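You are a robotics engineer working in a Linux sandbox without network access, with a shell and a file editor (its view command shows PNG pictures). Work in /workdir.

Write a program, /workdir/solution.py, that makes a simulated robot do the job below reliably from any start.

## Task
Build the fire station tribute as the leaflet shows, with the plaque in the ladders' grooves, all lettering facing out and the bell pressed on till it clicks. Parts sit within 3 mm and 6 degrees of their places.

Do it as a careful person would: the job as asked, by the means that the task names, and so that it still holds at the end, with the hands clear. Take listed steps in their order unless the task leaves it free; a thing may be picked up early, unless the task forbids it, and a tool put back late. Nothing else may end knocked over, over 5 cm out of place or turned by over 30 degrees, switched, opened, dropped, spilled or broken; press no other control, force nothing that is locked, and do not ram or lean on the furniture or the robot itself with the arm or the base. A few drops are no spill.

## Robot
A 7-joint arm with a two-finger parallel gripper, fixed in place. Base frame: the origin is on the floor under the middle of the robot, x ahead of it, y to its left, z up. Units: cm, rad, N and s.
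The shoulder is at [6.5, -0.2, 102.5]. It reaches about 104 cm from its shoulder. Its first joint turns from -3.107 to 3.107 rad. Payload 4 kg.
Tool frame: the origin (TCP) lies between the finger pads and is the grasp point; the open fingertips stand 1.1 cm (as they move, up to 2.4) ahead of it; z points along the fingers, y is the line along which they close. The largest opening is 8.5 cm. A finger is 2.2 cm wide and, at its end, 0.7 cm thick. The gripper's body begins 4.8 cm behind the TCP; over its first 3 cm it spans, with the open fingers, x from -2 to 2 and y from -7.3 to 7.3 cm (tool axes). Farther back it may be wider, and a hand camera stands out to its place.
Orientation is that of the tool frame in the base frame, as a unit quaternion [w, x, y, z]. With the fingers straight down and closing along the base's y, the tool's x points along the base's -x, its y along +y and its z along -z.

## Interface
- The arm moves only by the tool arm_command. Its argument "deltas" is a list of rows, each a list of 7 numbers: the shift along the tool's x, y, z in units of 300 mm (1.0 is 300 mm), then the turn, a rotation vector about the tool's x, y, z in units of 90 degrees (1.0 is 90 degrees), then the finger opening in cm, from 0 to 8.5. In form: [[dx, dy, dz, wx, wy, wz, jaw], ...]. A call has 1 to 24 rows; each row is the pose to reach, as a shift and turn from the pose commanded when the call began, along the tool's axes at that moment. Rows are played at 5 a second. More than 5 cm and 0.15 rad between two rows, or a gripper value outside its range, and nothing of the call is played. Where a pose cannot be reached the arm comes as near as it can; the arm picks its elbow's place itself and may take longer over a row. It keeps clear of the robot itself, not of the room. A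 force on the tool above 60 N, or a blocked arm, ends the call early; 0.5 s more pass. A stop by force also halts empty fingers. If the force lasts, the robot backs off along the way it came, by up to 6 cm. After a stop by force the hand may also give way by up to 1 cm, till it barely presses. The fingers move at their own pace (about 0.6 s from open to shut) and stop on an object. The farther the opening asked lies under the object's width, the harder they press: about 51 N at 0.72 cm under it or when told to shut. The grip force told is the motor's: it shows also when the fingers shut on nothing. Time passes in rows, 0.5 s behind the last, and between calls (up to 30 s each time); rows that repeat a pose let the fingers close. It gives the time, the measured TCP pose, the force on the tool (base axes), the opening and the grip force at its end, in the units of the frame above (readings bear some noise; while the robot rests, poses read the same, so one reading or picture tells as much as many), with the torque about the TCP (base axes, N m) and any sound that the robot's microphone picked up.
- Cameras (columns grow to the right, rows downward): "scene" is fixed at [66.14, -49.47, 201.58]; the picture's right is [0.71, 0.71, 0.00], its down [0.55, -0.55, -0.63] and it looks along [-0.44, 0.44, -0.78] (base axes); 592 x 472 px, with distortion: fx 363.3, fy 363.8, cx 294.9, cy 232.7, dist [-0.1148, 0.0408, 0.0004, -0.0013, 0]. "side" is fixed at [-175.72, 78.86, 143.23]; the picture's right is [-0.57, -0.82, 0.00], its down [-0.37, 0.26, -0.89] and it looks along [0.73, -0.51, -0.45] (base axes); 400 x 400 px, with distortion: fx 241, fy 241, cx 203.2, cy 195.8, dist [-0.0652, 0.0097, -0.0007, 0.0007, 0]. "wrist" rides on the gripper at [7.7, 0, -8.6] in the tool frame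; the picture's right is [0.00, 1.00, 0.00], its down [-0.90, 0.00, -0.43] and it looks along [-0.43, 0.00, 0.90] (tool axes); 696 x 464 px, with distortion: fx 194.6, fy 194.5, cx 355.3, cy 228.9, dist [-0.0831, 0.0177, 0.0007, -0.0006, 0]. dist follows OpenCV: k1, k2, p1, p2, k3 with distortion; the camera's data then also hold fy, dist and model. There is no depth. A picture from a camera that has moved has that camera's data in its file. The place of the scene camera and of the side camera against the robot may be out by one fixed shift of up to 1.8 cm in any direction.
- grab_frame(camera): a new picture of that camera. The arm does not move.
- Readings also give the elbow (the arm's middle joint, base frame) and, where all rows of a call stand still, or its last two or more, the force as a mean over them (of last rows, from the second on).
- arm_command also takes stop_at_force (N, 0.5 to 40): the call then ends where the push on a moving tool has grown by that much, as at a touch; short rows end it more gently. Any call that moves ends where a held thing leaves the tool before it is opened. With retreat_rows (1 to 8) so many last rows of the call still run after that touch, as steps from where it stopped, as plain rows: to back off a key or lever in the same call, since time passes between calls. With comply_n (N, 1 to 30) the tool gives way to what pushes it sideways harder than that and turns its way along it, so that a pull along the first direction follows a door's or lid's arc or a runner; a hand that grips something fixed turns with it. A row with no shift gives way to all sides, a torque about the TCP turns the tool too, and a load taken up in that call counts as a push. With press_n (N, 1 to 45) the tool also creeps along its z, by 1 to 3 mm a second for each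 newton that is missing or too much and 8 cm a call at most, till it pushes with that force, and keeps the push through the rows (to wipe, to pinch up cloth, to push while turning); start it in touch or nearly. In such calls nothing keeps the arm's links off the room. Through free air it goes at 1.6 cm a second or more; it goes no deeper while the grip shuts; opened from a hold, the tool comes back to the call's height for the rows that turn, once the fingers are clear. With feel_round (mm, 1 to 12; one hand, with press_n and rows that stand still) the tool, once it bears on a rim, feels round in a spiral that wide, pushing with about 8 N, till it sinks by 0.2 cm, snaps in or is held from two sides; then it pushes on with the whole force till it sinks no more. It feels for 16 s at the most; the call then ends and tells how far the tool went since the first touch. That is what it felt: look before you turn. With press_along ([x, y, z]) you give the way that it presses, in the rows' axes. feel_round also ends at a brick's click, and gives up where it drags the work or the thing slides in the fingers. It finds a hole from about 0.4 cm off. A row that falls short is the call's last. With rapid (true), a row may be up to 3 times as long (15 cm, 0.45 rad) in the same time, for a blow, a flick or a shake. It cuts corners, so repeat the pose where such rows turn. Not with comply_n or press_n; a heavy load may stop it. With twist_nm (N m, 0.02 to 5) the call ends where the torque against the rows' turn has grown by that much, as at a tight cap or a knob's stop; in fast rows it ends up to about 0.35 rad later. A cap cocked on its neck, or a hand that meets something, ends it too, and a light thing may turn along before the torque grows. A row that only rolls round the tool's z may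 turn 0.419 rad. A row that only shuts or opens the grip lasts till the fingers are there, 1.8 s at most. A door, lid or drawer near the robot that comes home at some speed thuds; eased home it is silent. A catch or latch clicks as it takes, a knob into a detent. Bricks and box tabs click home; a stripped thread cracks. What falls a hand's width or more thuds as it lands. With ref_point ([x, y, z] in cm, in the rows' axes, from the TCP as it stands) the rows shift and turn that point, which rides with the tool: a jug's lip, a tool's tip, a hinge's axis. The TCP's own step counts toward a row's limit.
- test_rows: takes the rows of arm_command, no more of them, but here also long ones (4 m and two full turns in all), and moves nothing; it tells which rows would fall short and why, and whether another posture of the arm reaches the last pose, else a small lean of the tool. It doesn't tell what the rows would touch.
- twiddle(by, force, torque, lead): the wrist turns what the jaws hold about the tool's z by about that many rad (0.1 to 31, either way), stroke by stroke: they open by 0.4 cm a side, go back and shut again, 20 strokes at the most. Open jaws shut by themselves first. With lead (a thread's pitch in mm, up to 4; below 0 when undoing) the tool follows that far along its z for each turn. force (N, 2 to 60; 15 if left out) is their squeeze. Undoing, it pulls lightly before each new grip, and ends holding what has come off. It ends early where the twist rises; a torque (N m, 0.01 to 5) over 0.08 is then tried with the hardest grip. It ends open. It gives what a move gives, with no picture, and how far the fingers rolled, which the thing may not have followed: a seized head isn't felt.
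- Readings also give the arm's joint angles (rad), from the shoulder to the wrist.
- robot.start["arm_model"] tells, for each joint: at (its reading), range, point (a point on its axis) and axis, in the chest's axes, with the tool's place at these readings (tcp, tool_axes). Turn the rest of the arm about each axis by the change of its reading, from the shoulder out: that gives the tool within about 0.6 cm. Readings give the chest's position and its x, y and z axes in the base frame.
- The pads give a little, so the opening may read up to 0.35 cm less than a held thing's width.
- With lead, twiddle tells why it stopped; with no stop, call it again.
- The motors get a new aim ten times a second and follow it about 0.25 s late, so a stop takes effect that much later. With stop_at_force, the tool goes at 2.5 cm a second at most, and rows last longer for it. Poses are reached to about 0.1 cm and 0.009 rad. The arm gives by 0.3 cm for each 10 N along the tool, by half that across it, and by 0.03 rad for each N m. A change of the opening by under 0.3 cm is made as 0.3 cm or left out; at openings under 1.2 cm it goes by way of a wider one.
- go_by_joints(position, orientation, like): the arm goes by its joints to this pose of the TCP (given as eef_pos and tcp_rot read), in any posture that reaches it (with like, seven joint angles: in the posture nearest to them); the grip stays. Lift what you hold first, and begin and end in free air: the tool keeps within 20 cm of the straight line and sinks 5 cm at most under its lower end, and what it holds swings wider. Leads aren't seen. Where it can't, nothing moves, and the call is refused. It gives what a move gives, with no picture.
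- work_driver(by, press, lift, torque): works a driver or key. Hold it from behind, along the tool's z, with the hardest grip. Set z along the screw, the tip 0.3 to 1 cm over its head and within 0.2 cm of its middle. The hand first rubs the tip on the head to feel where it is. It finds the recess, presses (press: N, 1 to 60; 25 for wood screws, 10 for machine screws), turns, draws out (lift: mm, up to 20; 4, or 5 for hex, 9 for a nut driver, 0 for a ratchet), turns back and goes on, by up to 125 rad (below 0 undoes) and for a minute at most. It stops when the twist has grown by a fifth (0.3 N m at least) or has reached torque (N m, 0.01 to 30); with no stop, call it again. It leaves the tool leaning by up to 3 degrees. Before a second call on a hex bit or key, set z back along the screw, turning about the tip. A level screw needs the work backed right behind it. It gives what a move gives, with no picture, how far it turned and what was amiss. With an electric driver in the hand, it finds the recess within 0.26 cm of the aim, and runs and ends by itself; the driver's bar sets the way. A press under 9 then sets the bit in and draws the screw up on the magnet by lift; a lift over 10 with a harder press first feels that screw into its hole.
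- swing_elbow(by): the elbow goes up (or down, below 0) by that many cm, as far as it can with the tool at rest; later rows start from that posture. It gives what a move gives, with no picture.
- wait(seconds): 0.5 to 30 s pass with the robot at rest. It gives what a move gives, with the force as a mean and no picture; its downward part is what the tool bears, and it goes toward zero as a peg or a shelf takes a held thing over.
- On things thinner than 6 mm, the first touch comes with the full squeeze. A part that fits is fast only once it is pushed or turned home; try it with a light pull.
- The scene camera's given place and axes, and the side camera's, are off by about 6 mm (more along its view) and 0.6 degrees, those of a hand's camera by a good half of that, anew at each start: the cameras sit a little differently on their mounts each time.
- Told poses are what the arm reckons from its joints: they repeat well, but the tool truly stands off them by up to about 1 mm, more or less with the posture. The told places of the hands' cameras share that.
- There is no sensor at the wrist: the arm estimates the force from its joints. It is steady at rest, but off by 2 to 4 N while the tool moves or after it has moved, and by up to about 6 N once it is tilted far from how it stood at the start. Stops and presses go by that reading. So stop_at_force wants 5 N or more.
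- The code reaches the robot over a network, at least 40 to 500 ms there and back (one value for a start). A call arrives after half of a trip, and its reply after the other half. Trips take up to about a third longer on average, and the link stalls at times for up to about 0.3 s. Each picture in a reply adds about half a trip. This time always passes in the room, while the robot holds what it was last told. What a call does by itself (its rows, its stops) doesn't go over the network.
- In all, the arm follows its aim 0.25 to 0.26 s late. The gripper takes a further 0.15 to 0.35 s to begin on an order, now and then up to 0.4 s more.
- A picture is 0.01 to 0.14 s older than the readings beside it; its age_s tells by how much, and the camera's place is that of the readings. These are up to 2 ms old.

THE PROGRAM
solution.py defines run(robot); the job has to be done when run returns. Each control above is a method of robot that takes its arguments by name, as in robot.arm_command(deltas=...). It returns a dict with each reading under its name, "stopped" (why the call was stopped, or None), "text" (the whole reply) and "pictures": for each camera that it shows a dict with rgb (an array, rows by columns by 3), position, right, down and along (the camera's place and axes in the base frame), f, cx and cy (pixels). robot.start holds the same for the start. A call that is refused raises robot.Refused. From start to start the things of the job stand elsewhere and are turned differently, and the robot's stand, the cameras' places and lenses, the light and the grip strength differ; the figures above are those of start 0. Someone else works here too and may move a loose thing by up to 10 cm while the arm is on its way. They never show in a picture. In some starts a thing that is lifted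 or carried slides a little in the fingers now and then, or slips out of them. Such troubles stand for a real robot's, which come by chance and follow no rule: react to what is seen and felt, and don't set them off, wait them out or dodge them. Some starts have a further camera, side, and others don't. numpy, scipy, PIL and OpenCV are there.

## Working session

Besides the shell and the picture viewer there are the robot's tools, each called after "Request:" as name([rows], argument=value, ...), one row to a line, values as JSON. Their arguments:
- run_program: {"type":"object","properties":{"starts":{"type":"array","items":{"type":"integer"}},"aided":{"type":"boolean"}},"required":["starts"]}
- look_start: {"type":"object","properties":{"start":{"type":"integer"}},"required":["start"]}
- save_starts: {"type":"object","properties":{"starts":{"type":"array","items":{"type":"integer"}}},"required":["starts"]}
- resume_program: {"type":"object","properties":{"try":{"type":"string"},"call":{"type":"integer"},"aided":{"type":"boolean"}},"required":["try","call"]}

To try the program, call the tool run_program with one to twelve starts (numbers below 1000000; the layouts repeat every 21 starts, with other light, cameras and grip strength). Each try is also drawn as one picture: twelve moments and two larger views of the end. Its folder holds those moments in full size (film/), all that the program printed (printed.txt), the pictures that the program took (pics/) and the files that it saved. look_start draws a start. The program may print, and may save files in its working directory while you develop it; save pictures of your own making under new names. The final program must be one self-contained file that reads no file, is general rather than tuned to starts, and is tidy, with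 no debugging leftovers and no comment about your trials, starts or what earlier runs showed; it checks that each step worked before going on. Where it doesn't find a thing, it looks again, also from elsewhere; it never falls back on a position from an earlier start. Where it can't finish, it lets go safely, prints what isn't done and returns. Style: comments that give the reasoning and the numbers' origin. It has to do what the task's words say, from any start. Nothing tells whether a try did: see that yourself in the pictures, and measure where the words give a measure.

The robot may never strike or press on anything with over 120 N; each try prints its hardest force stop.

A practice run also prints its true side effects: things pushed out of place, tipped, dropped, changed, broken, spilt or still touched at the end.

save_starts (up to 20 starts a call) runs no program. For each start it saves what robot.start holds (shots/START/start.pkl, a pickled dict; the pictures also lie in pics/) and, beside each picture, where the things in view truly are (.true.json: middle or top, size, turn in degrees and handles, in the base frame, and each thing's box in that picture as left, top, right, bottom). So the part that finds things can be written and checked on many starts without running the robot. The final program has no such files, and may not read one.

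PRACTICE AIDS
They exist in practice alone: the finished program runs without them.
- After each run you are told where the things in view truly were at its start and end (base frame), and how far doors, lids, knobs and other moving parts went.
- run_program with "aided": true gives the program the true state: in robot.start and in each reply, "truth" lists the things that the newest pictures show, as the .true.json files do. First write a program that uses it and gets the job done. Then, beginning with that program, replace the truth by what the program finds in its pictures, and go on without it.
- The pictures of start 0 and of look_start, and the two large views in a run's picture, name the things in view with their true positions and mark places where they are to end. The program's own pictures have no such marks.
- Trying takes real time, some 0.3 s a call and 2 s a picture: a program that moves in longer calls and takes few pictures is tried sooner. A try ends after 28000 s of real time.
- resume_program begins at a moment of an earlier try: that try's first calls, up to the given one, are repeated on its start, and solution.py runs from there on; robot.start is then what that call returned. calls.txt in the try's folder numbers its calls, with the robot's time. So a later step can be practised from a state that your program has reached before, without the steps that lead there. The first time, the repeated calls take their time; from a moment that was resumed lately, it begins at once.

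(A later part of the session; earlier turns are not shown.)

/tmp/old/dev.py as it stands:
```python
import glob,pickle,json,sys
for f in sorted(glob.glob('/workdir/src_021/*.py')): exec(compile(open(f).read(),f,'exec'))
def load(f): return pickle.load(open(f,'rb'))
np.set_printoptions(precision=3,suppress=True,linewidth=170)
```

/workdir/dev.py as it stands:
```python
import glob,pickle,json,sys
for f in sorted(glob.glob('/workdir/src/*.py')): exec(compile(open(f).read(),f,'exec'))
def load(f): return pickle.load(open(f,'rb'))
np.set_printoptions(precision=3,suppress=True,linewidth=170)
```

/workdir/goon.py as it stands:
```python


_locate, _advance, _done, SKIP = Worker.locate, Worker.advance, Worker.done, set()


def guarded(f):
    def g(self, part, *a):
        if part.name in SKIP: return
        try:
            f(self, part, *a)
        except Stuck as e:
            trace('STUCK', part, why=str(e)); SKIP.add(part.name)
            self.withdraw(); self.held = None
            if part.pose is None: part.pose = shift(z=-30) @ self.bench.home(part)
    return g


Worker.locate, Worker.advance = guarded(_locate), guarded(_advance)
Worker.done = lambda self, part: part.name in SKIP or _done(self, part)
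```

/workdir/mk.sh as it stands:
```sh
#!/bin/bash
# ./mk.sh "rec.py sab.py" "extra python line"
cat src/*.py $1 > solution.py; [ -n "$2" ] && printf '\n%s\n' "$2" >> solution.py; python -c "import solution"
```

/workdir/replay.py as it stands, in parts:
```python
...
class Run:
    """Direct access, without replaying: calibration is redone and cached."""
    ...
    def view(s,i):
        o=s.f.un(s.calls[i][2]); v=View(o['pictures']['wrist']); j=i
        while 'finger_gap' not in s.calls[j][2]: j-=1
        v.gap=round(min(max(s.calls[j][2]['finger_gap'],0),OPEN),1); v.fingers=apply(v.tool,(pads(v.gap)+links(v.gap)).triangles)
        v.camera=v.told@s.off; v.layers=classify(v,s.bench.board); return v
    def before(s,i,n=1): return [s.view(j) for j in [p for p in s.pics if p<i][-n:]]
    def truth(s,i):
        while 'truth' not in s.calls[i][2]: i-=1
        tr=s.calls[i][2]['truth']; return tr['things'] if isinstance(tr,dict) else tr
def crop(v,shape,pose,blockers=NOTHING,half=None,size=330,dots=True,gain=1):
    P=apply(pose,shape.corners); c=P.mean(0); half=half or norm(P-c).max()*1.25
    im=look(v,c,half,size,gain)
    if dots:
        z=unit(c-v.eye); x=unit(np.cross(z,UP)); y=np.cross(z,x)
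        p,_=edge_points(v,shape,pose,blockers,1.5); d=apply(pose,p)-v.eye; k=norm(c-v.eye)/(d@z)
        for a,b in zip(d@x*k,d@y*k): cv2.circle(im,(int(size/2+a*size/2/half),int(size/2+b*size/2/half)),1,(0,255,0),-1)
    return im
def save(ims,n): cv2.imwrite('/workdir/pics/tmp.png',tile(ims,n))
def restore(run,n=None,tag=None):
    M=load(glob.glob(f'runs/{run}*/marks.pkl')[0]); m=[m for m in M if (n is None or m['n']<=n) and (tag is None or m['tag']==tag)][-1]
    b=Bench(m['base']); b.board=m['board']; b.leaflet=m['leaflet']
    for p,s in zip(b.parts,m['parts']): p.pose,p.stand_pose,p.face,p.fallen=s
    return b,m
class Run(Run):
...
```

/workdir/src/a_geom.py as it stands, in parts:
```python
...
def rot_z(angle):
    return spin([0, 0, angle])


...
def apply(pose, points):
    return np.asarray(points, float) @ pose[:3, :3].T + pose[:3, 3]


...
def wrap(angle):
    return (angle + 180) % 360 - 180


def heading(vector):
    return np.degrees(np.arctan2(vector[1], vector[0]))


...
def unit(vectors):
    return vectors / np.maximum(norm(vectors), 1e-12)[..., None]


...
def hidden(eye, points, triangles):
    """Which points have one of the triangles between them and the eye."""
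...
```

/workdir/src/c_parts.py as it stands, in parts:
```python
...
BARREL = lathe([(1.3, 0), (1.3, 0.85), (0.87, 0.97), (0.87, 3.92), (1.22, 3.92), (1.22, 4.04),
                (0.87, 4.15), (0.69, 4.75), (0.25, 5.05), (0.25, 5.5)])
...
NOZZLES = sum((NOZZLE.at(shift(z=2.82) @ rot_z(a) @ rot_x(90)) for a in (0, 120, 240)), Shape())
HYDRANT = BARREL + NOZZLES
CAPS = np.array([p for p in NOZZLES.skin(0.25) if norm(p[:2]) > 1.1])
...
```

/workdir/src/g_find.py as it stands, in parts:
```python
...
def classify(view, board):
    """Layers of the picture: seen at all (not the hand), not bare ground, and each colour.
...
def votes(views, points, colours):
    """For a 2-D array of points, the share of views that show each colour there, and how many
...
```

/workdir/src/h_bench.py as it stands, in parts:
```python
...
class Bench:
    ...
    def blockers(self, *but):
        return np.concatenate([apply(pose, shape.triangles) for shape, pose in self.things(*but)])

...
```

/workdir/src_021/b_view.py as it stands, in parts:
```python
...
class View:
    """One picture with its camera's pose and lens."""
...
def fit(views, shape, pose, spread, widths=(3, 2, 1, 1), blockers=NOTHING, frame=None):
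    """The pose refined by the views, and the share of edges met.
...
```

```bash
cd /workdir && grep -n -i -e caps -e nozzle -e hydrant src_021/*.py | cut -c1-170; grep -h hydrant runs/021*/log.txt | grep -e seen -e before -e examine | sed 's/  */ /g' | cut -c1-100 | head -40
```

```text
src_021/c_parts.py:23:NOZZLE = lathe([(0.3, 0.87), (0.3, 1.02), (0.45, 1.02), (0.45, 1.4), (0.13, 1.62)], 8)
src_021/c_parts.py:24:NOZZLES = sum((NOZZLE.at(shift(z=2.82) @ rot_z(a) @ rot_x(90)) for a in (0, 120, 240)), Shape())
src_021/c_parts.py:25:HYDRANT = BARREL + NOZZLES
src_021/c_parts.py:26:CAPS = np.array([p for p in NOZZLES.skin(0.25) if norm(p[:2]) > 1.1])
src_021/c_parts.py:120:    hydrant = Part("hydrant", HYDRANT, "gold", shift(-5.2, -1.8, 2.4), 0.6,
src_021/c_parts.py:138:    return [*plates, two, four, hydrant, *ladders, plaque, beam, bell]
src_021/g_find.py:161:def caps_aligned(views, pose, blockers):
src_021/g_find.py:162:    """The hydrant's pose, turned to where its silver caps are: its edges hardly tell that."""
src_021/g_find.py:165:               key=lambda option: tint(views, apply(option, CAPS), "grey", blockers)[0])
src_021/h_bench.py:215:        if part.shape is HYDRANT:
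src_021/h_bench.py:216:            pose, met = self.refit(part, views, caps_aligned(views, pose, blockers), blockers)
src_021/i_plan.py:49:        if self.part.shape in (HYDRANT, BELL):
 193 hydrant examine met=0.59
 193 hydrant seen err[-0.01 -0.13 0.01] yaw-2 tilt0 off=[-20.09 6.25 -2.4 0.01 -0.01 76. ]
 197 hydrant before err[-0.02 -0.15 0.01] yaw-2 tilt0 met=0.53 w=2.44 lean=7.8
 213 hydrant examine met=0.59
 213 hydrant seen err[-0.05 -0.01 0.01] yaw2 tilt0 off=[ -0. -0.01 0. 0. -0.01 123.72]
 217 hydrant before err[-0.03 -0.05 0.01] yaw2 tilt0 met=0.55 w=2.44 lean=0.06
 233 hydrant examine met=0.56
 233 hydrant seen err[ 0.04 -0.11 0.01] yaw-2 tilt0 off=[-0.01 0.03 0. 0.01 -0. -3.57]
 616 hydrant examine met=0.58
 616 hydrant seen err[-0.09 0.1 -0.02] yaw-3 tilt0 off=[-24.56 6.87 -2.4 0. -0. -72.62]
 621 hydrant before err[-0.12 0.1 -0.02] yaw-2 tilt0 met=0.48 w=2.44 lean=0.18
 649 hydrant examine met=0.5
 649 hydrant seen err[-0.06 0.09 -0.03] yaw3 tilt92 off=[ -7.43 2.88 -1.08 64.79 -62.7 17.1 ]
 653 hydrant before err[-0.07 0.06 -0.04] yaw3 tilt92 met=0.54 w=2.44 lean=45.05
 663 hydrant examine met=0.5
 663 hydrant seen err[-0.13 0.09 0.05] yaw2 tilt92 off=[ -7.31 3.49 -1.05 56.44 -71.64 10.78]
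 668 hydrant before err[-0.16 0.06 0.03] yaw2 tilt92 met=0.53 w=2.44 lean=45.8
 678 hydrant examine met=0.48
 678 hydrant seen err[-0.14 0.09 0.08] yaw2 tilt92 off=[ -7.34 3.51 -1.01 57.4 -70.75 10.54]
 682 hydrant before err[-0.15 0.06 0.07] yaw4 tilt92 met=0.51 w=2.44 lean=46.16
 692 hydrant examine met=0.49
 692 hydrant seen err[-0.15 0.1 0.05] yaw3 tilt92 off=[ -7.35 3.5 -1.07 58.18 -69.54 9.05]
 696 hydrant before err[-0.16 0.08 0.04] yaw3 tilt92 met=0.53 w=2.44 lean=45.66
 707 hydrant examine met=0.16
 730 hydrant examine met=0.49
 730 hydrant seen err[-0.14 0.23 0.19] yaw-176 tilt92 off=[ -5.67 6.91 -1.1 -37.69 -104.25 104.25]
 734 hydrant before err[-0.14 0.21 0.19] yaw-177 tilt92 met=0.54 w=2.44 lean=60.1
 753 hydrant examine met=0.61
 753 hydrant seen err[-0.24 0.31 -0.02] yaw119 tilt0 off=[ -0.01 0.07 0. 0. -0. -120.25]
 757 hydrant before err[-0.25 0.3 -0.02] yaw119 tilt0 met=0.49 w=2.44 lean=0.05
 772 hydrant examine met=0.57
 772 hydrant seen err[-0.13 -0.07 -0.02] yaw117 tilt0 off=[-0. 0.08 0. 0. -0. -1.73]
 214 hydrant examine met=0.56
 214 hydrant seen err[ 0.18 -0.17 0.03] yaw-121 tilt0 off=[-24.18 8.41 -2.4 -0.01 -0. 137.16]
 218 hydrant before err[ 0.14 -0.21 0.03] yaw-121 tilt0 met=0.56 w=2.44 lean=7.65
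 238 hydrant examine met=0.61
 238 hydrant seen err[ 0.07 -0.24 0.03] yaw-118 tilt0 off=[ 0.03 0.04 0. -0.01 -0. 123.11]
 242 hydrant before err[ 0.08 -0.27 0.03] yaw-119 tilt0 met=0.6 w=2.44 lean=0.24
 258 hydrant examine met=0.57
 258 hydrant seen err[-0.29 0. 0.03] yaw-121 tilt0 off=[ 0.03 0.04 0. 0. -0.01 -2.01]
```

```bash
cd /workdir && cat > q.py <<'E'
from replay import *
ims=[]
for run in ['023_start22','023_start36','023_start39','023_start27']:
    M=load(glob.glob(f'runs/{run}*/marks.pkl')[0])
    ms=[m for m in M if m['part']=='hydrant' and m['tag']=='seen'][:2]
    for m in ms:
        r=Run(run,m['n']); 
        for v in r.before(m['n'],2):
            ims.append(crop(v,HYDRANT,m['pose'],half=3.2,size=300,dots=False))
save(ims,4)
E
python q.py
```

```text
(no output)
```

View /workdir/pics/tmp.png

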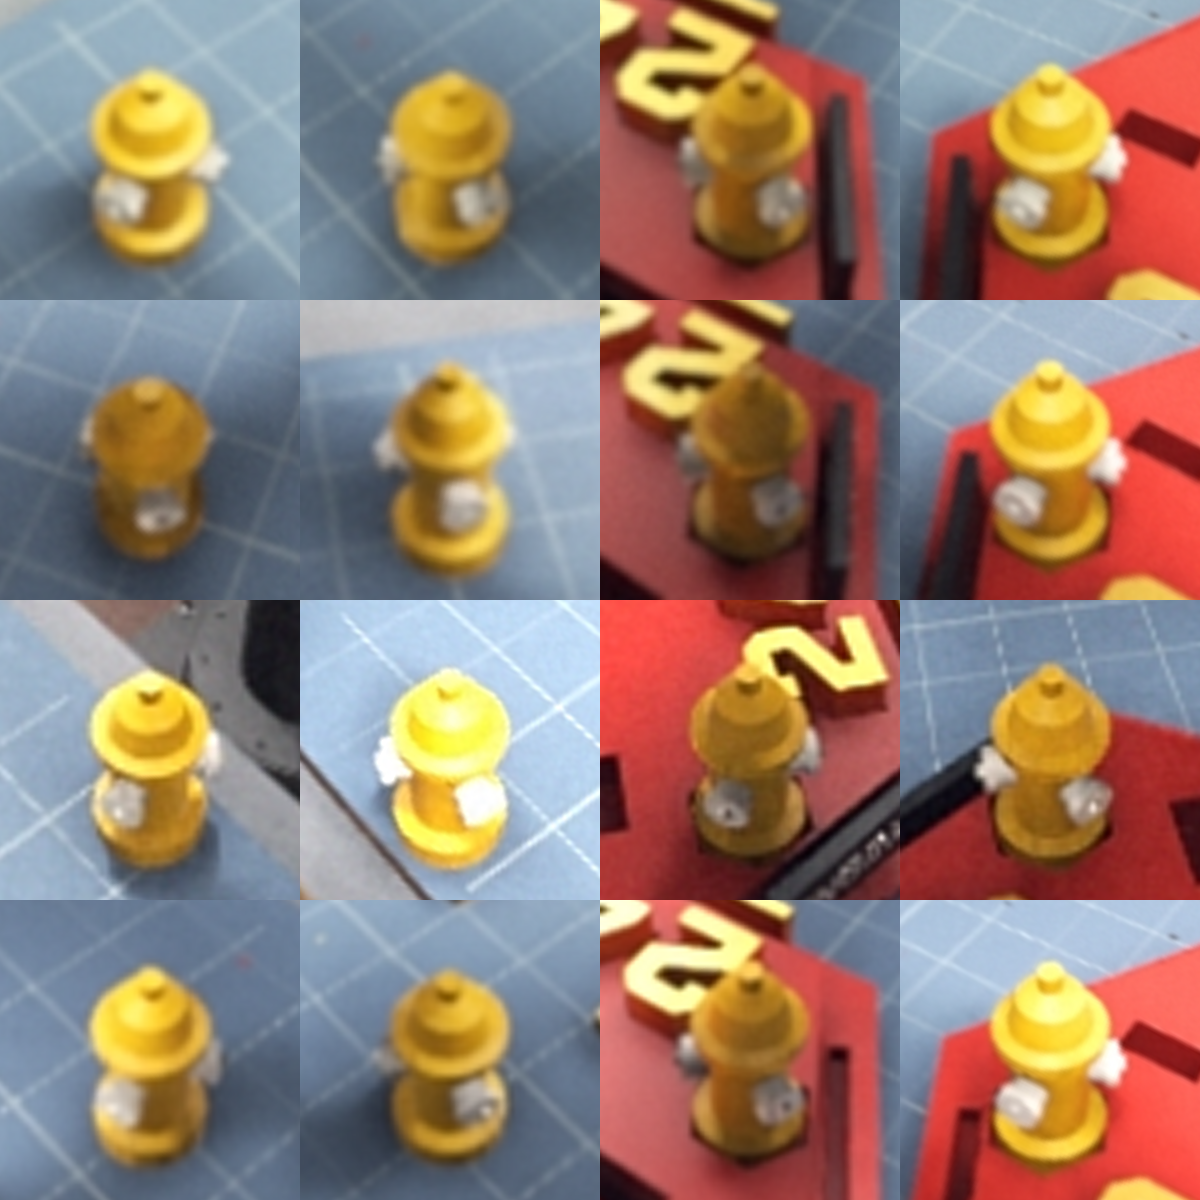

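```bash
cd /workdir && export OMP_NUM_THREADS=1; cat > q.py <<'E'
from replay import *
D=[]
for d in sorted(glob.glob('runs/02[1-3]*/marks.pkl')):
    run=d.split('/')[1]
    M=load(d); r=None
    for m in [m for m in M if m['part']=='hydrant' and m['tag']=='seen' and m['pose'][2,2]>.99]:
        if r is None: r=Run(run,m['n'])
        r.bench,_=restore(run,m['n'])
        idx=[p for p in r.pics if p<m['n']][-2:]
        t=[t for i in idx for t in r.truth(i) if 'hydrant' in t['name']]
        if not t: continue
        vs=[r.view(i) for i in idx]
        for v in vs: v.rgb=v.rgb.astype(np.uint8); v.layers=None
        h=r.bench.parts[5]
        D.append((run,m['n'],[v.__dict__ for v in vs],m['pose'],t[-1]['yaw'],r.bench.blockers(h),r.bench.board))
pickle.dump(D,open('/tmp/hyd.pkl','wb')); print(len(D))
E
python q.py; cat > q.py <<'E'
from replay import *
D=load('/tmp/hyd.pkl')
E=[]
for run,n,vs,pose,yaw,bl,board in D:
    V=[]
    for d in vs:
        v=View.__new__(View); v.__dict__.update(d); v.rgb=v.rgb.astype(np.float32); v.layers=classify(v,board); V.append(v)
    e=lambda p: wrap(3*(heading(p[:3,0])-yaw))/3
    row=[e(pose)]
    # A: per view barrel fit, then edges of nozzles
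    ests=[]; estsB=[]; estsC=[]
    for v in V:
        pv,_=fit([v],BARREL,pose,[.1,.1,0,0,0,0],(2,1,1),bl)
        bl2=np.r_[bl,apply(pv,BARREL.triangles)]
        q,_=fit([v],NOZZLES,pv,[0,0,0,0,0,8],(2,1,1),bl2); ests.append(e(q))
        # B: colour profile, front cap only
        turns_=np.arange(-25,26,1.)
        sight=unit((v.eye-pv[:3,3])*[1,1,0])
        P=apply(pv,CAPS); front=CAPS[unit((P-pv[:3,3])*[1,1,0])@sight>0.3]
        a=np.degrees(np.arctan2(*(CAPS[:,1::-1].T)))
        k=np.argmax([unit(apply(pv@rot_z(t),[0,-1,0])-pv[:3,3])@sight for t in (0,120,240)])
        front=CAPS[np.abs(wrap(a+90-120*k))<50]
        front=front[~hidden(v.eye,apply(pv,front),bl2)]
        if len(front)<5: continue
        pts=np.array([apply(pv@rot_z(t),front) for t in turns_])
        for lay,out in (('grey',estsB),('gold',estsC)):
            s=votes([v],pts,[lay])[0][0].mean(1)
            if lay=='gold': s=1-s
            w=np.maximum(s-(s.max()-0.3*(s.max()-s.min())),0)
            out.append(e(pv@rot_z((w*turns_).sum()/(w.sum()+1e-9))))
    row+=[np.mean(ests),np.mean(estsB),np.mean(estsC)]
    E.append(row); print(run,n,np.round(row,1),np.round(ests,1),np.round(estsB,1),np.round(estsC,1))
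E=np.array(E); print(np.nanmean(E,0),np.sqrt(np.nanmean(E**2,0)),np.nanmax(abs(E),0))
E
python q.py | tail -30
```

```text
47
021_start29 195 [-1.8 -1.7  3.2  1.6] [-3.1 -0.2] [2.9 3.5] [ 17.2 -14. ]
021_start29 219 [-2.1 -2.8 -1.3  0.1] [-2.9 -2.6] [ 0.8 -3.3] [-16.9  17. ]
021_start30 168 [-0.8 -1.8 -0.9 -3.3] [-2.5 -1.2] [ 0.4 -2.2] [-17.5  10.9]
021_start30 190 [-0.2  0.2 -0.3  0.9] [ 1.8 -1.4] [-2.8  2.3] [ 19.6 -17.7]
021_start31 290 [ 1.7  0.7  5.  17.9] [ 1.4 -0. ] [5.4 4.6] [12.1 23.7]
021_start31 327 [-2.4 -1.9  1.1  0.9] [-1.4 -2.5] [ 3.7 -1.4] [-18.   19.9]
021_start31 349 [-0.5 -1.5  0.   3. ] [-1.6 -1.4] [-1.8  1.8] [ 21.7 -15.7]
023_start22 233 [-3.1 -1.9 -0.5 -1.6] [ 1.8 -5.5] [-4.1  3. ] [-20.2  17.1]
023_start22 259 [-0.9 -0.3 -0.9 -1.9] [-0.4 -0.1] [-2.9  1.1] [ 18.5 -22.3]
023_start22 348 [0.4 0.2 1.5 0.8] [ 0.7 -0.2] [ 3.9 -0.9] [-16.6  18.2]
023_start22 538 [-0.3 -0.5  1.1  0.5] [-0.1 -0.9] [ 2.9 -0.8] [-16.8  17.8]
023_start22 652 [-0.6 -0.7  1.1 -0.3] [-0.4 -0.9] [ 2.9 -0.8] [-17.2  16.6]
023_start24 202 [-1.9 -0.3  4.7  2.4] [-2.5  1.8] [7.1 2.3] [ 18.9 -14.1]
023_start24 230 [-1.7 -1.7  0.1 -2.1] [-1.2 -2.2] [-0.9  1.2] [ 13.1 -17.3]
023_start24 291 [1.  1.3 3.8 4.4] [1.2 1.5] [5.9 1.6] [-12.   20.7]
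023_start24 681 [-0.4 -0.8  2.5  4.7] [ 0.3 -2. ] [ 6.8 -1.8] [-11.7  21.2]
023_start24 811 [0.4 0.  2.4 4.1] [ 1.1 -1. ] [ 6.6 -1.8] [-12.5  20.7]
023_start27 499 [-3.9 -3.2  2.9 -0.8] [-2.4 -4. ] [-1.7  7.5] [-21.   19.4]
023_start27 520 [-1.5 -0.7 -0.  -1.3] [-0.2 -1.3] [-1.6  1.5] [ 15.5 -18. ]
023_start27 687 [-0.   0.2 -0.4 -3.7] [ 1.1 -0.7] [-3.4  2.6] [  8.2 -15.5]
023_start31 420 [-1.7 -0.7  4.3 16.1] [ 1.7 -3.2] [3.1 5.6] [12.5 19.7]
023_start31 444 [ 0.2 -0.4 -0.4  1.9] [-1.4  0.7] [ 1.7 -2.6] [-15.2  19. ]
023_start31 618 [-0.  -0.1  0.   0.2] [ 0.1 -0.3] [ 1.7 -1.6] [-16.9  17.4]
023_start36 197 [-2.7 -2.6 -0.  -1.8] [-3.1 -2.1] [-1.6  1.5] [-2.2 -1.4]
023_start36 219 [-0.7 -1.5  0.3 -0.2] [-2.7 -0.3] [-1.   1.6] [ 15.4 -15.8]
023_start36 405 [-0.4 -0.4  1.2  0.9] [-0.7 -0.2] [0.6 1.8] [ 16.7 -14.8]
023_start39 210 [ 3.5  0.9 -2.  -1.8] [ 2.  -0.2] [-5.8  1.8] [-18.   14.3]
023_start39 237 [ 0.8  1.2 -1.2 -2.9] [0.9 1.4] [ 1.7 -4.1] [-22.7  16.8]
023_start39 411 [ 1.4  1.5 -1.6 16.5] [1.4 1.6] [-1.6] [16.5]
[-0.68 -0.71  0.7   1.2 ] [1.73 1.64 1.84 5.1 ] [ 3.87  4.36  5.01 17.92]
```

```bash
cd /workdir && ./mk.sh "rec.py goon.py"
```

```text
(no output)
```

Request:
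run_program(starts=[42,43,44,45,46,47,48,49,51,53,54,56], aided=true)

```text
start 42: the program ran to its end; ended at 812 s after 374 calls; force stops 0; side effects: none; picture: runs/024_start42/film.png
truly, at the start (base frame, cm): black name plate middle [33.8, 62.8, 76.4], turned -45.0 degrees; gold name plate middle [23.9, 52.9, 76.4], turned -45.0 degrees; white name plate middle [28.8, 57.8, 76.4], turned -45.0 degrees; gold number two block middle [15.5, 53.2, 75.6], turned -93.0 degrees; gold number four block middle [62.8, 21.1, 75.6], turned 107.0 degrees; grooved model ladder middle [64.9, 37.3, 79.7], turned -45.0 degrees; grooved model ladder middle [70.2, 32.0, 79.7], turned -45.0 degrees; finished plaque middle [61.4, 28.2, 78.6], turned -45.0 degrees; red top beam middle [52.3, 16.1, 75.9], turned -50.0 degrees; yellow model hydrant middle [34.3, 67.1, 77.6], turned 33.0 degrees; gold model bell middle [35.3, 38.7, 76.3], turned 127.0 degrees
truly, at the end (base frame, cm): black name plate middle [41.7, 48.2, 76.9], turned -105.0 degrees; gold name plate middle [43.6, 40.8, 76.9], turned -45.0 degrees; white name plate middle [50.9, 38.8, 76.9], turned 15.0 degrees; gold number two block middle [44.8, 44.4, 78.2], turned -45.0 degrees; gold number four block middle [47.2, 42.1, 78.2], turned -45.0 degrees; grooved model ladder middle [47.4, 50.1, 81.3], turned -45.0 degrees; grooved model ladder middle [52.9, 44.6, 81.3], turned 135.0 degrees; finished plaque middle [50.1, 47.3, 81.6], turned -45.0 degrees; red top beam middle [50.2, 47.4, 86.5], turned 135.0 degrees; yellow model hydrant middle [44.2, 48.5, 80.0], turned 76.0 degrees; gold model bell middle [50.2, 47.4, 88.3], turned 108.0 degrees; large red hexagon base middle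 [49.0, 46.2, 76.4], turned -45.0 degrees; blue project board middle [46.2, 43.4, 75.1], turned -45.0 degrees; leaflet middle [63.3, 69.3, 87.3], turned -49.0 degrees
The tribute is built.
cpu 85 {'plan': 11}

start 43: the program ran to its end; ended at 854 s after 392 calls; force stops 0; side effects: none; picture: runs/024_start43/film.png
truly, at the start (base frame, cm): black name plate middle [30.3, 59.3, 76.4], turned -45.0 degrees; gold name plate middle [20.4, 49.4, 76.4], turned -45.0 degrees; white name plate middle [25.3, 54.3, 76.4], turned -45.0 degrees; gold number two block middle [21.1, 38.5, 75.6], turned -108.0 degrees; gold number four block middle [56.6, 16.0, 75.6], turned 31.0 degrees; grooved model ladder middle [61.4, 33.8, 79.7], turned -45.0 degrees; grooved model ladder middle [66.7, 28.5, 79.7], turned -45.0 degrees; finished plaque middle [57.8, 24.6, 78.6], turned -45.0 degrees; red top beam middle [38.6, 21.5, 75.9], turned 118.0 degrees; yellow model hydrant middle [27.9, 67.4, 77.6], turned -115.0 degrees; gold model bell middle [68.6, 24.1, 76.3], turned 28.0 degrees; blue project board middle [42.6, 39.8, 75.1], turned -45.0 degrees; large red hexagon base middle [45.5, 42.6, 76.4], turned -45.0 degrees
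truly, at the end (base frame, cm): black name plate middle [38.1, 44.7, 76.9], turned -105.0 degrees; gold name plate middle [40.1, 37.3, 76.9], turned -45.0 degrees; white name plate middle [47.4, 35.4, 76.9], turned 15.0 degrees; gold number two block middle [41.3, 40.8, 78.2], turned -45.0 degrees; gold number four block middle [43.7, 38.6, 78.2], turned -45.0 degrees; grooved model ladder middle [43.8, 46.5, 81.3], turned -45.0 degrees; grooved model ladder middle [49.4, 41.0, 81.3], turned 135.0 degrees; finished plaque middle [46.6, 43.8, 81.6], turned -45.0 degrees; red top beam middle [46.6, 43.8, 86.5], turned 135.0 degrees; yellow model hydrant middle [40.5, 45.2, 80.0], turned -165.0 degrees; gold model bell middle [46.6, 43.8, 88.3], turned 95.0 degrees; large red hexagon base middle [45.5, 42.6, 76.4], turned -45.0 degrees; blue project board middle [42.6, 39.8, 75.1], turned -45.0 degrees; leaflet middle [65.0, 62.1, 87.3], turned -52.0 degrees
The tribute is built.
cpu 80 {'square': 1, 'plan': 11}

start 44: the program ran to its end; ended at 1033 s after 413 calls; force stops 0; side effects: none; picture: runs/024_start44/film.png
truly, at the start (base frame, cm): black name plate middle [33.8, 62.8, 76.4], turned -45.0 degrees; gold name plate middle [23.9, 52.9, 76.4], turned -45.0 degrees; white name plate middle [28.8, 57.8, 76.4], turned -45.0 degrees; gold number two block middle [19.1, 59.8, 75.6], turned 109.0 degrees; gold number four block middle [24.7, 40.6, 75.3], turned -28.0 degrees; grooved model ladder middle [64.9, 37.3, 79.7], turned -45.0 degrees; grooved model ladder middle [70.2, 32.0, 79.7], turned -45.0 degrees; finished plaque middle [61.4, 28.1, 78.6], turned -45.0 degrees; red top beam middle [44.6, 31.0, 75.9], turned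 -71.0 degrees; yellow model hydrant middle [32.8, 71.8, 77.6], turned -147.0 degrees; gold model bell middle [55.5, 18.0, 76.3], turned 95.0 degrees; blue project board middle [46.2, 43.3, 75.1], turned -45.0 degrees; large red hexagon base middle [49.0, 46.2, 76.4], turned -45.0 degrees
truly, at the end (base frame, cm): black name plate middle [41.7, 48.2, 76.9], turned -105.0 degrees; gold name plate middle [43.6, 40.8, 76.9], turned -45.0 degrees; white name plate middle [51.0, 38.9, 76.9], turned 15.0 degrees; gold number two block middle [44.9, 44.4, 78.2], turned -44.0 degrees; gold number four block middle [47.2, 42.1, 78.2], turned -44.0 degrees; grooved model ladder middle [47.4, 50.1, 81.3], turned -45.0 degrees; grooved model ladder middle [52.9, 44.6, 81.3], turned 135.0 degrees; finished plaque middle [50.1, 47.4, 81.6], turned -45.0 degrees; red top beam middle [50.1, 47.4, 86.5], turned -45.0 degrees; yellow model hydrant middle [44.0, 48.8, 80.0], turned -167.0 degrees; gold model bell middle [50.1, 47.4, 88.3], turned 112.0 degrees; large red hexagon base middle [49.0, 46.2, 76.4], turned -45.0 degrees; blue project board middle [46.2, 43.3, 75.1], turned -45.0 degrees; leaflet middle [66.7, 67.7, 87.3], turned -40.0 degrees
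truly, parts that move: brown kit box left front ear turns from 90 (shut) to 0 (open) degrees: -0 at the start, -0 to -0 on the way, -0 at the end
The tribute is built.
cpu 89 {'doubt': 2, 'square': 1, 'plan': 12}

start 45: the program ran to its end; ended at 1071 s after 485 calls; force stops 0; side effects: none; picture: runs/024_start45/film.png
truly, at the start (base frame, cm): black name plate middle [40.9, 62.8, 76.4], turned -45.0 degrees; gold name plate middle [31.0, 52.9, 76.4], turned -45.0 degrees; white name plate middle [35.9, 57.8, 76.4], turned -45.0 degrees; gold number two block middle [33.5, 54.9, 75.6], turned -123.0 degrees; gold number four block middle [38.6, 33.9, 75.4], turned -22.0 degrees; grooved model ladder middle [72.0, 37.3, 79.7], turned -45.0 degrees; grooved model ladder middle [77.3, 32.0, 79.7], turned -45.0 degrees; finished plaque middle [68.4, 28.2, 78.6], turned -45.0 degrees; red top beam middle [73.3, 19.7, 75.9], turned -102.0 degrees; yellow model hydrant middle [45.6, 54.4, 77.6], turned 9.0 degrees; gold model bell middle [52.7, 22.9, 76.3], turned -83.0 degrees
truly, at the end (base frame, cm): black name plate middle [48.7, 48.2, 76.9], turned -105.0 degrees; gold name plate middle [50.7, 40.8, 76.9], turned -46.0 degrees; white name plate middle [58.1, 38.9, 76.9], turned 15.0 degrees; gold number two block middle [52.0, 44.4, 78.2], turned -45.0 degrees; gold number four block middle [54.3, 42.0, 78.2], turned -45.0 degrees; grooved model ladder middle [54.4, 50.1, 81.3], turned -45.0 degrees; grooved model ladder middle [60.0, 44.6, 81.3], turned 135.0 degrees; finished plaque middle [57.2, 47.4, 81.6], turned -45.0 degrees; red top beam middle [57.3, 47.3, 86.5], turned 135.0 degrees; yellow model hydrant middle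 [51.0, 48.5, 80.0], turned -44.0 degrees; gold model bell middle [57.3, 47.3, 88.3], turned -30.0 degrees; large red hexagon base middle [56.1, 46.2, 76.4], turned -45.0 degrees; blue project board middle [53.2, 43.4, 75.1], turned -45.0 degrees; leaflet middle [77.9, 60.8, 87.3], turned -40.0 degrees
The tribute is built.
cpu 105 {'square': 1, 'plan': 13}

start 46: the program ran to its end; ended at 817 s after 384 calls; force stops 0; side effects: none; picture: runs/024_start46/film.png
truly, at the start (base frame, cm): black name plate middle [37.3, 52.2, 76.4], turned -45.0 degrees; gold name plate middle [27.4, 42.3, 76.4], turned -45.0 degrees; white name plate middle [32.4, 47.2, 76.4], turned -45.0 degrees; gold number two block middle [29.2, 34.6, 75.6], turned 177.0 degrees; gold number four block middle [40.3, 46.0, 75.6], turned 90.0 degrees; grooved model ladder middle [68.4, 26.7, 79.7], turned -45.0 degrees; grooved model ladder middle [73.8, 21.4, 79.7], turned -45.0 degrees; finished plaque middle [64.9, 17.5, 78.6], turned -45.0 degrees; red top beam middle [57.6, 11.5, 75.9], turned -75.0 degrees; yellow model hydrant middle [40.9, 54.0, 77.6], turned -91.0 degrees; gold model bell middle [34.6, 25.5, 76.3], turned 171.0 degrees; blue project board middle [49.7, 32.7, 75.1], turned -45.0 degrees; large red hexagon base middle [52.5, 35.6, 76.4], turned -45.0 degrees
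truly, at the end (base frame, cm): black name plate middle [45.2, 37.6, 76.9], turned -105.0 degrees; gold name plate middle [47.2, 30.2, 76.9], turned -45.0 degrees; white name plate middle [54.5, 28.3, 76.9], turned 15.0 degrees; gold number two block middle [48.4, 33.7, 78.2], turned -45.0 degrees; gold number four block middle [50.8, 31.4, 78.2], turned -45.0 degrees; grooved model ladder middle [51.0, 39.5, 81.3], turned -45.0 degrees; grooved model ladder middle [56.4, 34.0, 81.3], turned 135.0 degrees; finished plaque middle [53.7, 36.7, 81.6], turned -46.0 degrees; red top beam middle [53.7, 36.7, 86.5], turned -45.0 degrees; yellow model hydrant middle [47.6, 38.1, 80.0], turned -163.0 degrees; gold model bell middle [53.7, 36.7, 88.3], turned 130.0 degrees; large red hexagon base middle [52.5, 35.6, 76.4], turned -45.0 degrees; blue project board middle [49.7, 32.7, 75.1], turned -45.0 degrees; leaflet middle [77.3, 47.6, 87.3], turned -42.0 degrees
The tribute is built.
cpu 87 {'plan': 11}

start 47: the program ran to its end; ended at 1132 s after 465 calls; force stops 0; side effects: none; picture: runs/024_start47/film.png
truly, at the start (base frame, cm): black name plate middle [30.3, 59.3, 76.4], turned -45.0 degrees; gold name plate middle [20.4, 49.4, 76.4], turned -45.0 degrees; white name plate middle [25.3, 54.3, 76.4], turned -45.0 degrees; gold number two block middle [42.2, 20.6, 75.6], turned -2.0 degrees; gold number four block middle [75.5, 29.4, 75.6], turned -39.0 degrees; grooved model ladder middle [61.4, 33.8, 79.7], turned -45.0 degrees; grooved model ladder middle [66.7, 28.5, 79.7], turned -45.0 degrees; finished plaque middle [57.8, 24.6, 78.6], turned -45.0 degrees; red top beam middle [57.8, 28.6, 75.9], turned -43.0 degrees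; yellow model hydrant middle [19.5, 41.5, 77.6], turned -38.0 degrees; gold model bell middle [47.4, 18.0, 76.3], turned 36.0 degrees; blue project board middle [42.6, 39.8, 75.1], turned -45.0 degrees; large red hexagon base middle [45.5, 42.6, 76.4], turned -45.0 degrees
truly, at the end (base frame, cm): black name plate middle [38.1, 44.6, 76.9], turned -106.0 degrees; gold name plate middle [40.1, 37.3, 76.9], turned -45.0 degrees; white name plate middle [47.5, 35.4, 76.9], turned 15.0 degrees; gold number two block middle [41.3, 40.9, 78.2], turned -45.0 degrees; gold number four block middle [43.6, 38.5, 78.2], turned -44.0 degrees; grooved model ladder middle [43.8, 46.6, 81.3], turned -45.0 degrees; grooved model ladder middle [49.4, 41.0, 81.3], turned 135.0 degrees; finished plaque middle [46.7, 43.8, 81.6], turned -45.0 degrees; red top beam middle [46.6, 43.8, 86.5], turned 135.0 degrees; yellow model hydrant middle [40.4, 45.0, 80.0], turned -43.0 degrees; gold model bell middle [46.6, 43.8, 88.3], turned 21.0 degrees; large red hexagon base middle [45.5, 42.6, 76.4], turned -45.0 degrees; blue project board middle [42.6, 39.8, 75.1], turned -45.0 degrees; leaflet middle [62.8, 59.1, 87.3], turned -46.0 degrees
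The tribute is built.
cpu 100 {'dropped': 1, 'square': 1, 'plan': 12}

start 48: the program ran to its end; ended at 974 s after 440 calls; force stops 0; side effects: none; picture: runs/024_start48/film.png
truly, at the start (base frame, cm): black name plate middle [30.3, 52.2, 76.4], turned -45.0 degrees; gold name plate middle [20.4, 42.3, 76.4], turned -45.0 degrees; white name plate middle [25.3, 47.2, 76.4], turned -45.0 degrees; gold number two block middle [19.2, 54.1, 75.6], turned -128.0 degrees; gold number four block middle [32.9, 45.2, 75.6], turned -144.0 degrees; grooved model ladder middle [61.4, 26.7, 79.7], turned -45.0 degrees; grooved model ladder middle [66.7, 21.4, 79.7], turned -45.0 degrees; finished plaque middle [57.8, 17.5, 78.6], turned -45.0 degrees; red top beam middle [52.4, 9.3, 75.9], turned -105.0 degrees; yellow model hydrant middle [15.8, 48.6, 77.6], turned -177.0 degrees; gold model bell middle [62.4, 11.2, 76.3], turned 57.0 degrees; blue project board middle [42.6, 32.7, 75.1], turned -45.0 degrees; large red hexagon base middle [45.5, 35.6, 76.4], turned -45.0 degrees
truly, at the end (base frame, cm): black name plate middle [38.2, 37.6, 76.9], turned -105.0 degrees; gold name plate middle [40.1, 30.2, 76.9], turned -45.0 degrees; white name plate middle [47.5, 28.3, 76.9], turned 15.0 degrees; gold number two block middle [41.4, 33.8, 78.2], turned -45.0 degrees; gold number four block middle [43.6, 31.4, 78.2], turned -45.0 degrees; grooved model ladder middle [43.9, 39.5, 81.3], turned -45.0 degrees; grooved model ladder middle [49.4, 34.0, 81.3], turned 135.0 degrees; finished plaque middle [46.6, 36.7, 81.6], turned -45.0 degrees; red top beam middle [46.7, 36.7, 86.5], turned 135.0 degrees; yellow model hydrant middle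 [40.5, 38.1, 80.0], turned -164.0 degrees; gold model bell middle [46.7, 36.7, 88.3], turned 49.0 degrees; large red hexagon base middle [45.5, 35.6, 76.4], turned -45.0 degrees; blue project board middle [42.6, 32.7, 75.1], turned -45.0 degrees; leaflet middle [67.5, 50.4, 87.3], turned -49.0 degrees
truly, parts that move: brown kit box left front ear turns from 90 (shut) to 0 (open) degrees: -0 at the start, -0 to -0 on the way, -0 at the end
The tribute is built.
cpu 87 {'plan': 11}

start 49: the program ran to its end; ended at 972 s after 392 calls; force stops 0; side effects: none; picture: runs/024_start49/film.png
truly, at the start (base frame, cm): black name plate middle [30.3, 52.2, 76.4], turned -45.0 degrees; gold name plate middle [20.4, 42.3, 76.4], turned -45.0 degrees; white name plate middle [25.3, 47.2, 76.4], turned -45.0 degrees; gold number two block middle [23.4, 53.4, 75.6], turned -116.0 degrees; gold number four block middle [41.8, 11.1, 75.6], turned -165.0 degrees; grooved model ladder middle [61.4, 26.7, 79.7], turned -45.0 degrees; grooved model ladder middle [66.7, 21.4, 79.7], turned -45.0 degrees; finished plaque middle [57.8, 17.5, 78.6], turned -45.0 degrees; red top beam middle [36.7, 20.0, 75.9], turned -44.0 degrees; yellow model hydrant middle [36.5, 56.0, 77.6], turned 86.0 degrees; gold model bell middle [54.0, 7.4, 76.3], turned -138.0 degrees; large red hexagon base middle [45.5, 35.6, 76.4], turned -45.0 degrees; blue project board middle [42.6, 32.7, 75.1], turned -45.0 degrees
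truly, at the end (base frame, cm): black name plate middle [38.2, 37.6, 76.9], turned -105.0 degrees; gold name plate middle [40.1, 30.2, 76.9], turned -45.0 degrees; white name plate middle [47.4, 28.3, 76.9], turned 15.0 degrees; gold number two block middle [41.4, 33.8, 78.2], turned -45.0 degrees; gold number four block middle [43.7, 31.5, 78.2], turned -45.0 degrees; grooved model ladder middle [43.8, 39.5, 81.3], turned -45.0 degrees; grooved model ladder middle [49.3, 34.0, 81.3], turned 135.0 degrees; finished plaque middle [46.6, 36.7, 81.6], turned -45.0 degrees; red top beam middle [46.6, 36.7, 86.5], turned -44.0 degrees; yellow model hydrant middle [40.6, 38.0, 80.0], turned 77.0 degrees; gold model bell middle [46.6, 36.7, 88.3], turned -102.0 degrees; large red hexagon base middle [45.5, 35.6, 76.4], turned -45.0 degrees; blue project board middle [42.6, 32.7, 75.1], turned -45.0 degrees; leaflet middle [65.9, 53.7, 87.3], turned -50.0 degrees
The tribute is built.
cpu 86 {'plan': 11}

start 51: the program ran to its end; ended at 1019 s after 479 calls; force stops 0; side effects: none; picture: runs/024_start51/film.png
truly, at the start (base frame, cm): black name plate middle [26.7, 62.8, 76.4], turned -45.0 degrees; gold name plate middle [16.8, 52.9, 76.4], turned -45.0 degrees; white name plate middle [21.8, 57.8, 76.4], turned -45.0 degrees; gold number two block middle [31.9, 56.3, 75.6], turned 26.0 degrees; gold number four block middle [53.8, 21.0, 75.6], turned -54.0 degrees; grooved model ladder middle [57.8, 37.3, 79.7], turned -45.0 degrees; grooved model ladder middle [63.1, 32.0, 79.7], turned -45.0 degrees; finished plaque middle [54.3, 28.2, 78.6], turned -45.0 degrees; red top beam middle [31.3, 35.6, 75.9], turned -45.0 degrees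; yellow model hydrant middle [14.3, 64.1, 77.6], turned -11.0 degrees; gold model bell middle [60.9, 20.9, 76.3], turned 85.0 degrees; blue project board middle [39.1, 43.4, 75.1], turned -45.0 degrees
truly, at the end (base frame, cm): black name plate middle [34.6, 48.2, 76.9], turned -105.0 degrees; gold name plate middle [36.5, 40.8, 76.9], turned -45.0 degrees; white name plate middle [43.9, 38.8, 76.9], turned 15.0 degrees; gold number two block middle [37.8, 44.3, 78.2], turned -45.0 degrees; gold number four block middle [40.1, 42.0, 78.2], turned -45.0 degrees; grooved model ladder middle [40.3, 50.1, 81.3], turned -45.0 degrees; grooved model ladder middle [45.8, 44.6, 81.3], turned 135.0 degrees; finished plaque middle [43.0, 47.3, 81.6], turned -45.0 degrees; red top beam middle [43.1, 47.3, 86.5], turned -45.0 degrees; yellow model hydrant middle [36.8, 48.5, 80.0], turned -42.0 degrees; gold model bell middle [43.1, 47.3, 88.3], turned 142.0 degrees; large red hexagon base middle [41.9, 46.2, 76.4], turned -45.0 degrees; blue project board middle [39.1, 43.4, 75.1], turned -45.0 degrees; leaflet middle [63.4, 60.6, 87.3], turned -40.0 degrees
The tribute is built.
cpu 116 {'dropped': 1, 'plan': 12}

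start 53: the program ran to its end; ended at 954 s after 426 calls; force stops 0; side effects: none; picture: runs/024_start53/film.png
truly, at the start (base frame, cm): black name plate middle [30.3, 59.3, 76.4], turned -45.0 degrees; gold name plate middle [20.4, 49.4, 76.4], turned -45.0 degrees; white name plate middle [25.3, 54.3, 76.4], turned -45.0 degrees; gold number two block middle [26.6, 44.4, 75.6], turned 33.0 degrees; gold number four block middle [30.3, 31.0, 75.6], turned -46.0 degrees; grooved model ladder middle [61.4, 33.8, 79.7], turned -45.0 degrees; grooved model ladder middle [66.7, 28.5, 79.7], turned -45.0 degrees; finished plaque middle [57.8, 24.6, 78.6], turned -45.0 degrees; red top beam middle [63.7, 23.3, 75.9], turned -47.0 degrees; yellow model hydrant middle [22.3, 60.6, 77.6], turned -64.0 degrees; gold model bell middle [45.0, 14.7, 76.3], turned -98.0 degrees; large red hexagon base middle [45.5, 42.6, 76.4], turned -45.0 degrees; blue project board middle [42.6, 39.8, 75.1], turned -45.0 degrees
truly, at the end (base frame, cm): black name plate middle [38.2, 44.6, 76.9], turned -105.0 degrees; gold name plate middle [40.1, 37.2, 76.9], turned -45.0 degrees; white name plate middle [47.4, 35.3, 76.9], turned 15.0 degrees; gold number two block middle [41.4, 40.9, 78.2], turned -45.0 degrees; gold number four block middle [43.7, 38.6, 78.2], turned -45.0 degrees; grooved model ladder middle [49.3, 41.1, 81.3], turned 135.0 degrees; grooved model ladder middle [43.8, 46.5, 81.3], turned -45.0 degrees; finished plaque middle [46.6, 43.8, 81.6], turned -45.0 degrees; red top beam middle [46.6, 43.8, 86.5], turned 135.0 degrees; yellow model hydrant middle [40.4, 45.0, 80.0], turned -43.0 degrees; gold model bell middle [46.6,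 43.8, 88.3], turned -45.0 degrees; large red hexagon base middle [45.5, 42.7, 76.4], turned -45.0 degrees; blue project board middle [42.6, 39.8, 75.1], turned -45.0 degrees; leaflet middle [64.8, 60.3, 87.3], turned -49.0 degrees
The tribute is built.
cpu 85 {'plan': 11}

start 54: the program ran to its end; ended at 1036 s after 464 calls; force stops 0; side effects: none; picture: runs/024_start54/film.png
truly, at the start (base frame, cm): black name plate middle [33.8, 62.8, 76.4], turned -45.0 degrees; white name plate middle [28.8, 57.8, 76.4], turned -45.0 degrees; gold number two block middle [23.1, 46.3, 75.6], turned -143.0 degrees; gold number four block middle [69.9, 20.6, 75.6], turned -171.0 degrees; grooved model ladder middle [64.9, 37.3, 79.7], turned -45.0 degrees; grooved model ladder middle [70.2, 32.0, 79.7], turned -45.0 degrees; finished plaque middle [61.4, 28.2, 78.6], turned -45.0 degrees; red top beam middle [54.0, 14.3, 75.9], turned 143.0 degrees; yellow model hydrant middle [36.7, 52.6, 77.6], turned -134.0 degrees; gold model bell middle [38.7, 33.9, 76.3], turned -129.0 degrees
truly, at the end (base frame, cm): black name plate middle [41.5, 47.8, 76.9], turned -102.0 degrees; gold name plate middle [43.8, 40.5, 76.9], turned -43.0 degrees; white name plate middle [51.1, 38.7, 76.9], turned 17.0 degrees; gold number two block middle [44.8, 44.0, 78.2], turned -43.0 degrees; gold number four block middle [47.2, 41.8, 78.2], turned -42.0 degrees; grooved model ladder middle [47.2, 49.9, 81.3], turned -43.0 degrees; grooved model ladder middle [52.9, 44.5, 81.3], turned 137.0 degrees; finished plaque middle [50.0, 47.2, 81.6], turned -44.0 degrees; red top beam middle [50.1, 47.2, 86.5], turned -44.0 degrees; yellow model hydrant middle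 [43.9, 48.4, 80.0], turned -163.0 degrees; gold model bell middle [50.1, 47.2, 88.3], turned -83.0 degrees; large red hexagon base middle [48.9, 46.0, 76.4], turned -43.0 degrees; blue project board middle [46.2, 43.4, 75.1], turned -45.0 degrees; leaflet middle [66.9, 65.0, 87.3], turned -46.0 degrees
The tribute is built.
cpu 102 {'lost': 1, 'feel': 1, 'moved': 1, 'square': 1, 'plan': 11}

start 56: the program ran to its end; ended at 850 s after 381 calls; force stops 0; side effects: none; picture: runs/024_start56/film.png
truly, at the start (base frame, cm): black name plate middle [26.7, 62.8, 76.4], turned -45.0 degrees; gold name plate middle [16.8, 52.9, 76.4], turned -45.0 degrees; white name plate middle [21.8, 57.8, 76.4], turned -45.0 degrees; gold number two block middle [29.8, 65.1, 75.6], turned -44.0 degrees; gold number four block middle [29.9, 34.2, 75.6], turned -63.0 degrees; grooved model ladder middle [57.8, 37.3, 79.7], turned -45.0 degrees; grooved model ladder middle [63.1, 32.0, 79.7], turned -45.0 degrees; finished plaque middle [54.3, 28.1, 78.6], turned -45.0 degrees; red top beam middle [43.1, 21.9, 75.9], turned 44.0 degrees; yellow model hydrant middle [15.5, 64.7, 77.6], turned 173.0 degrees; gold model bell middle [59.6, 23.1, 76.3], turned -1.0 degrees; blue project board middle [39.1, 43.3, 75.1], turned -45.0 degrees; large red hexagon base middle [41.9, 46.2, 76.4], turned -45.0 degrees
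truly, at the end (base frame, cm): black name plate middle [34.6, 48.2, 76.9], turned -105.0 degrees; gold name plate middle [36.6, 40.8, 76.9], turned -45.0 degrees; white name plate middle [43.9, 38.9, 76.9], turned 15.0 degrees; gold number two block middle [37.8, 44.4, 78.2], turned -45.0 degrees; gold number four block middle [40.2, 42.1, 78.2], turned -45.0 degrees; grooved model ladder middle [40.3, 50.1, 81.3], turned -45.0 degrees; grooved model ladder middle [45.8, 44.6, 81.3], turned 135.0 degrees; finished plaque middle [43.1, 47.3, 81.6], turned -45.0 degrees; red top beam middle [43.1, 47.4, 86.5], turned 135.0 degrees; yellow model hydrant middle [36.9, 48.8, 80.0], turned -161.0 degrees; gold model bell middle [43.1, 47.4, 88.3], turned 29.0 degrees; large red hexagon base middle [41.9, 46.2, 76.4], turned -45.0 degrees; blue project board middle [39.1, 43.3, 75.1], turned -45.0 degrees; leaflet middle [57.5, 64.7, 87.3], turned -47.0 degrees
The tribute is built.
cpu 82 {'plan': 11}
```

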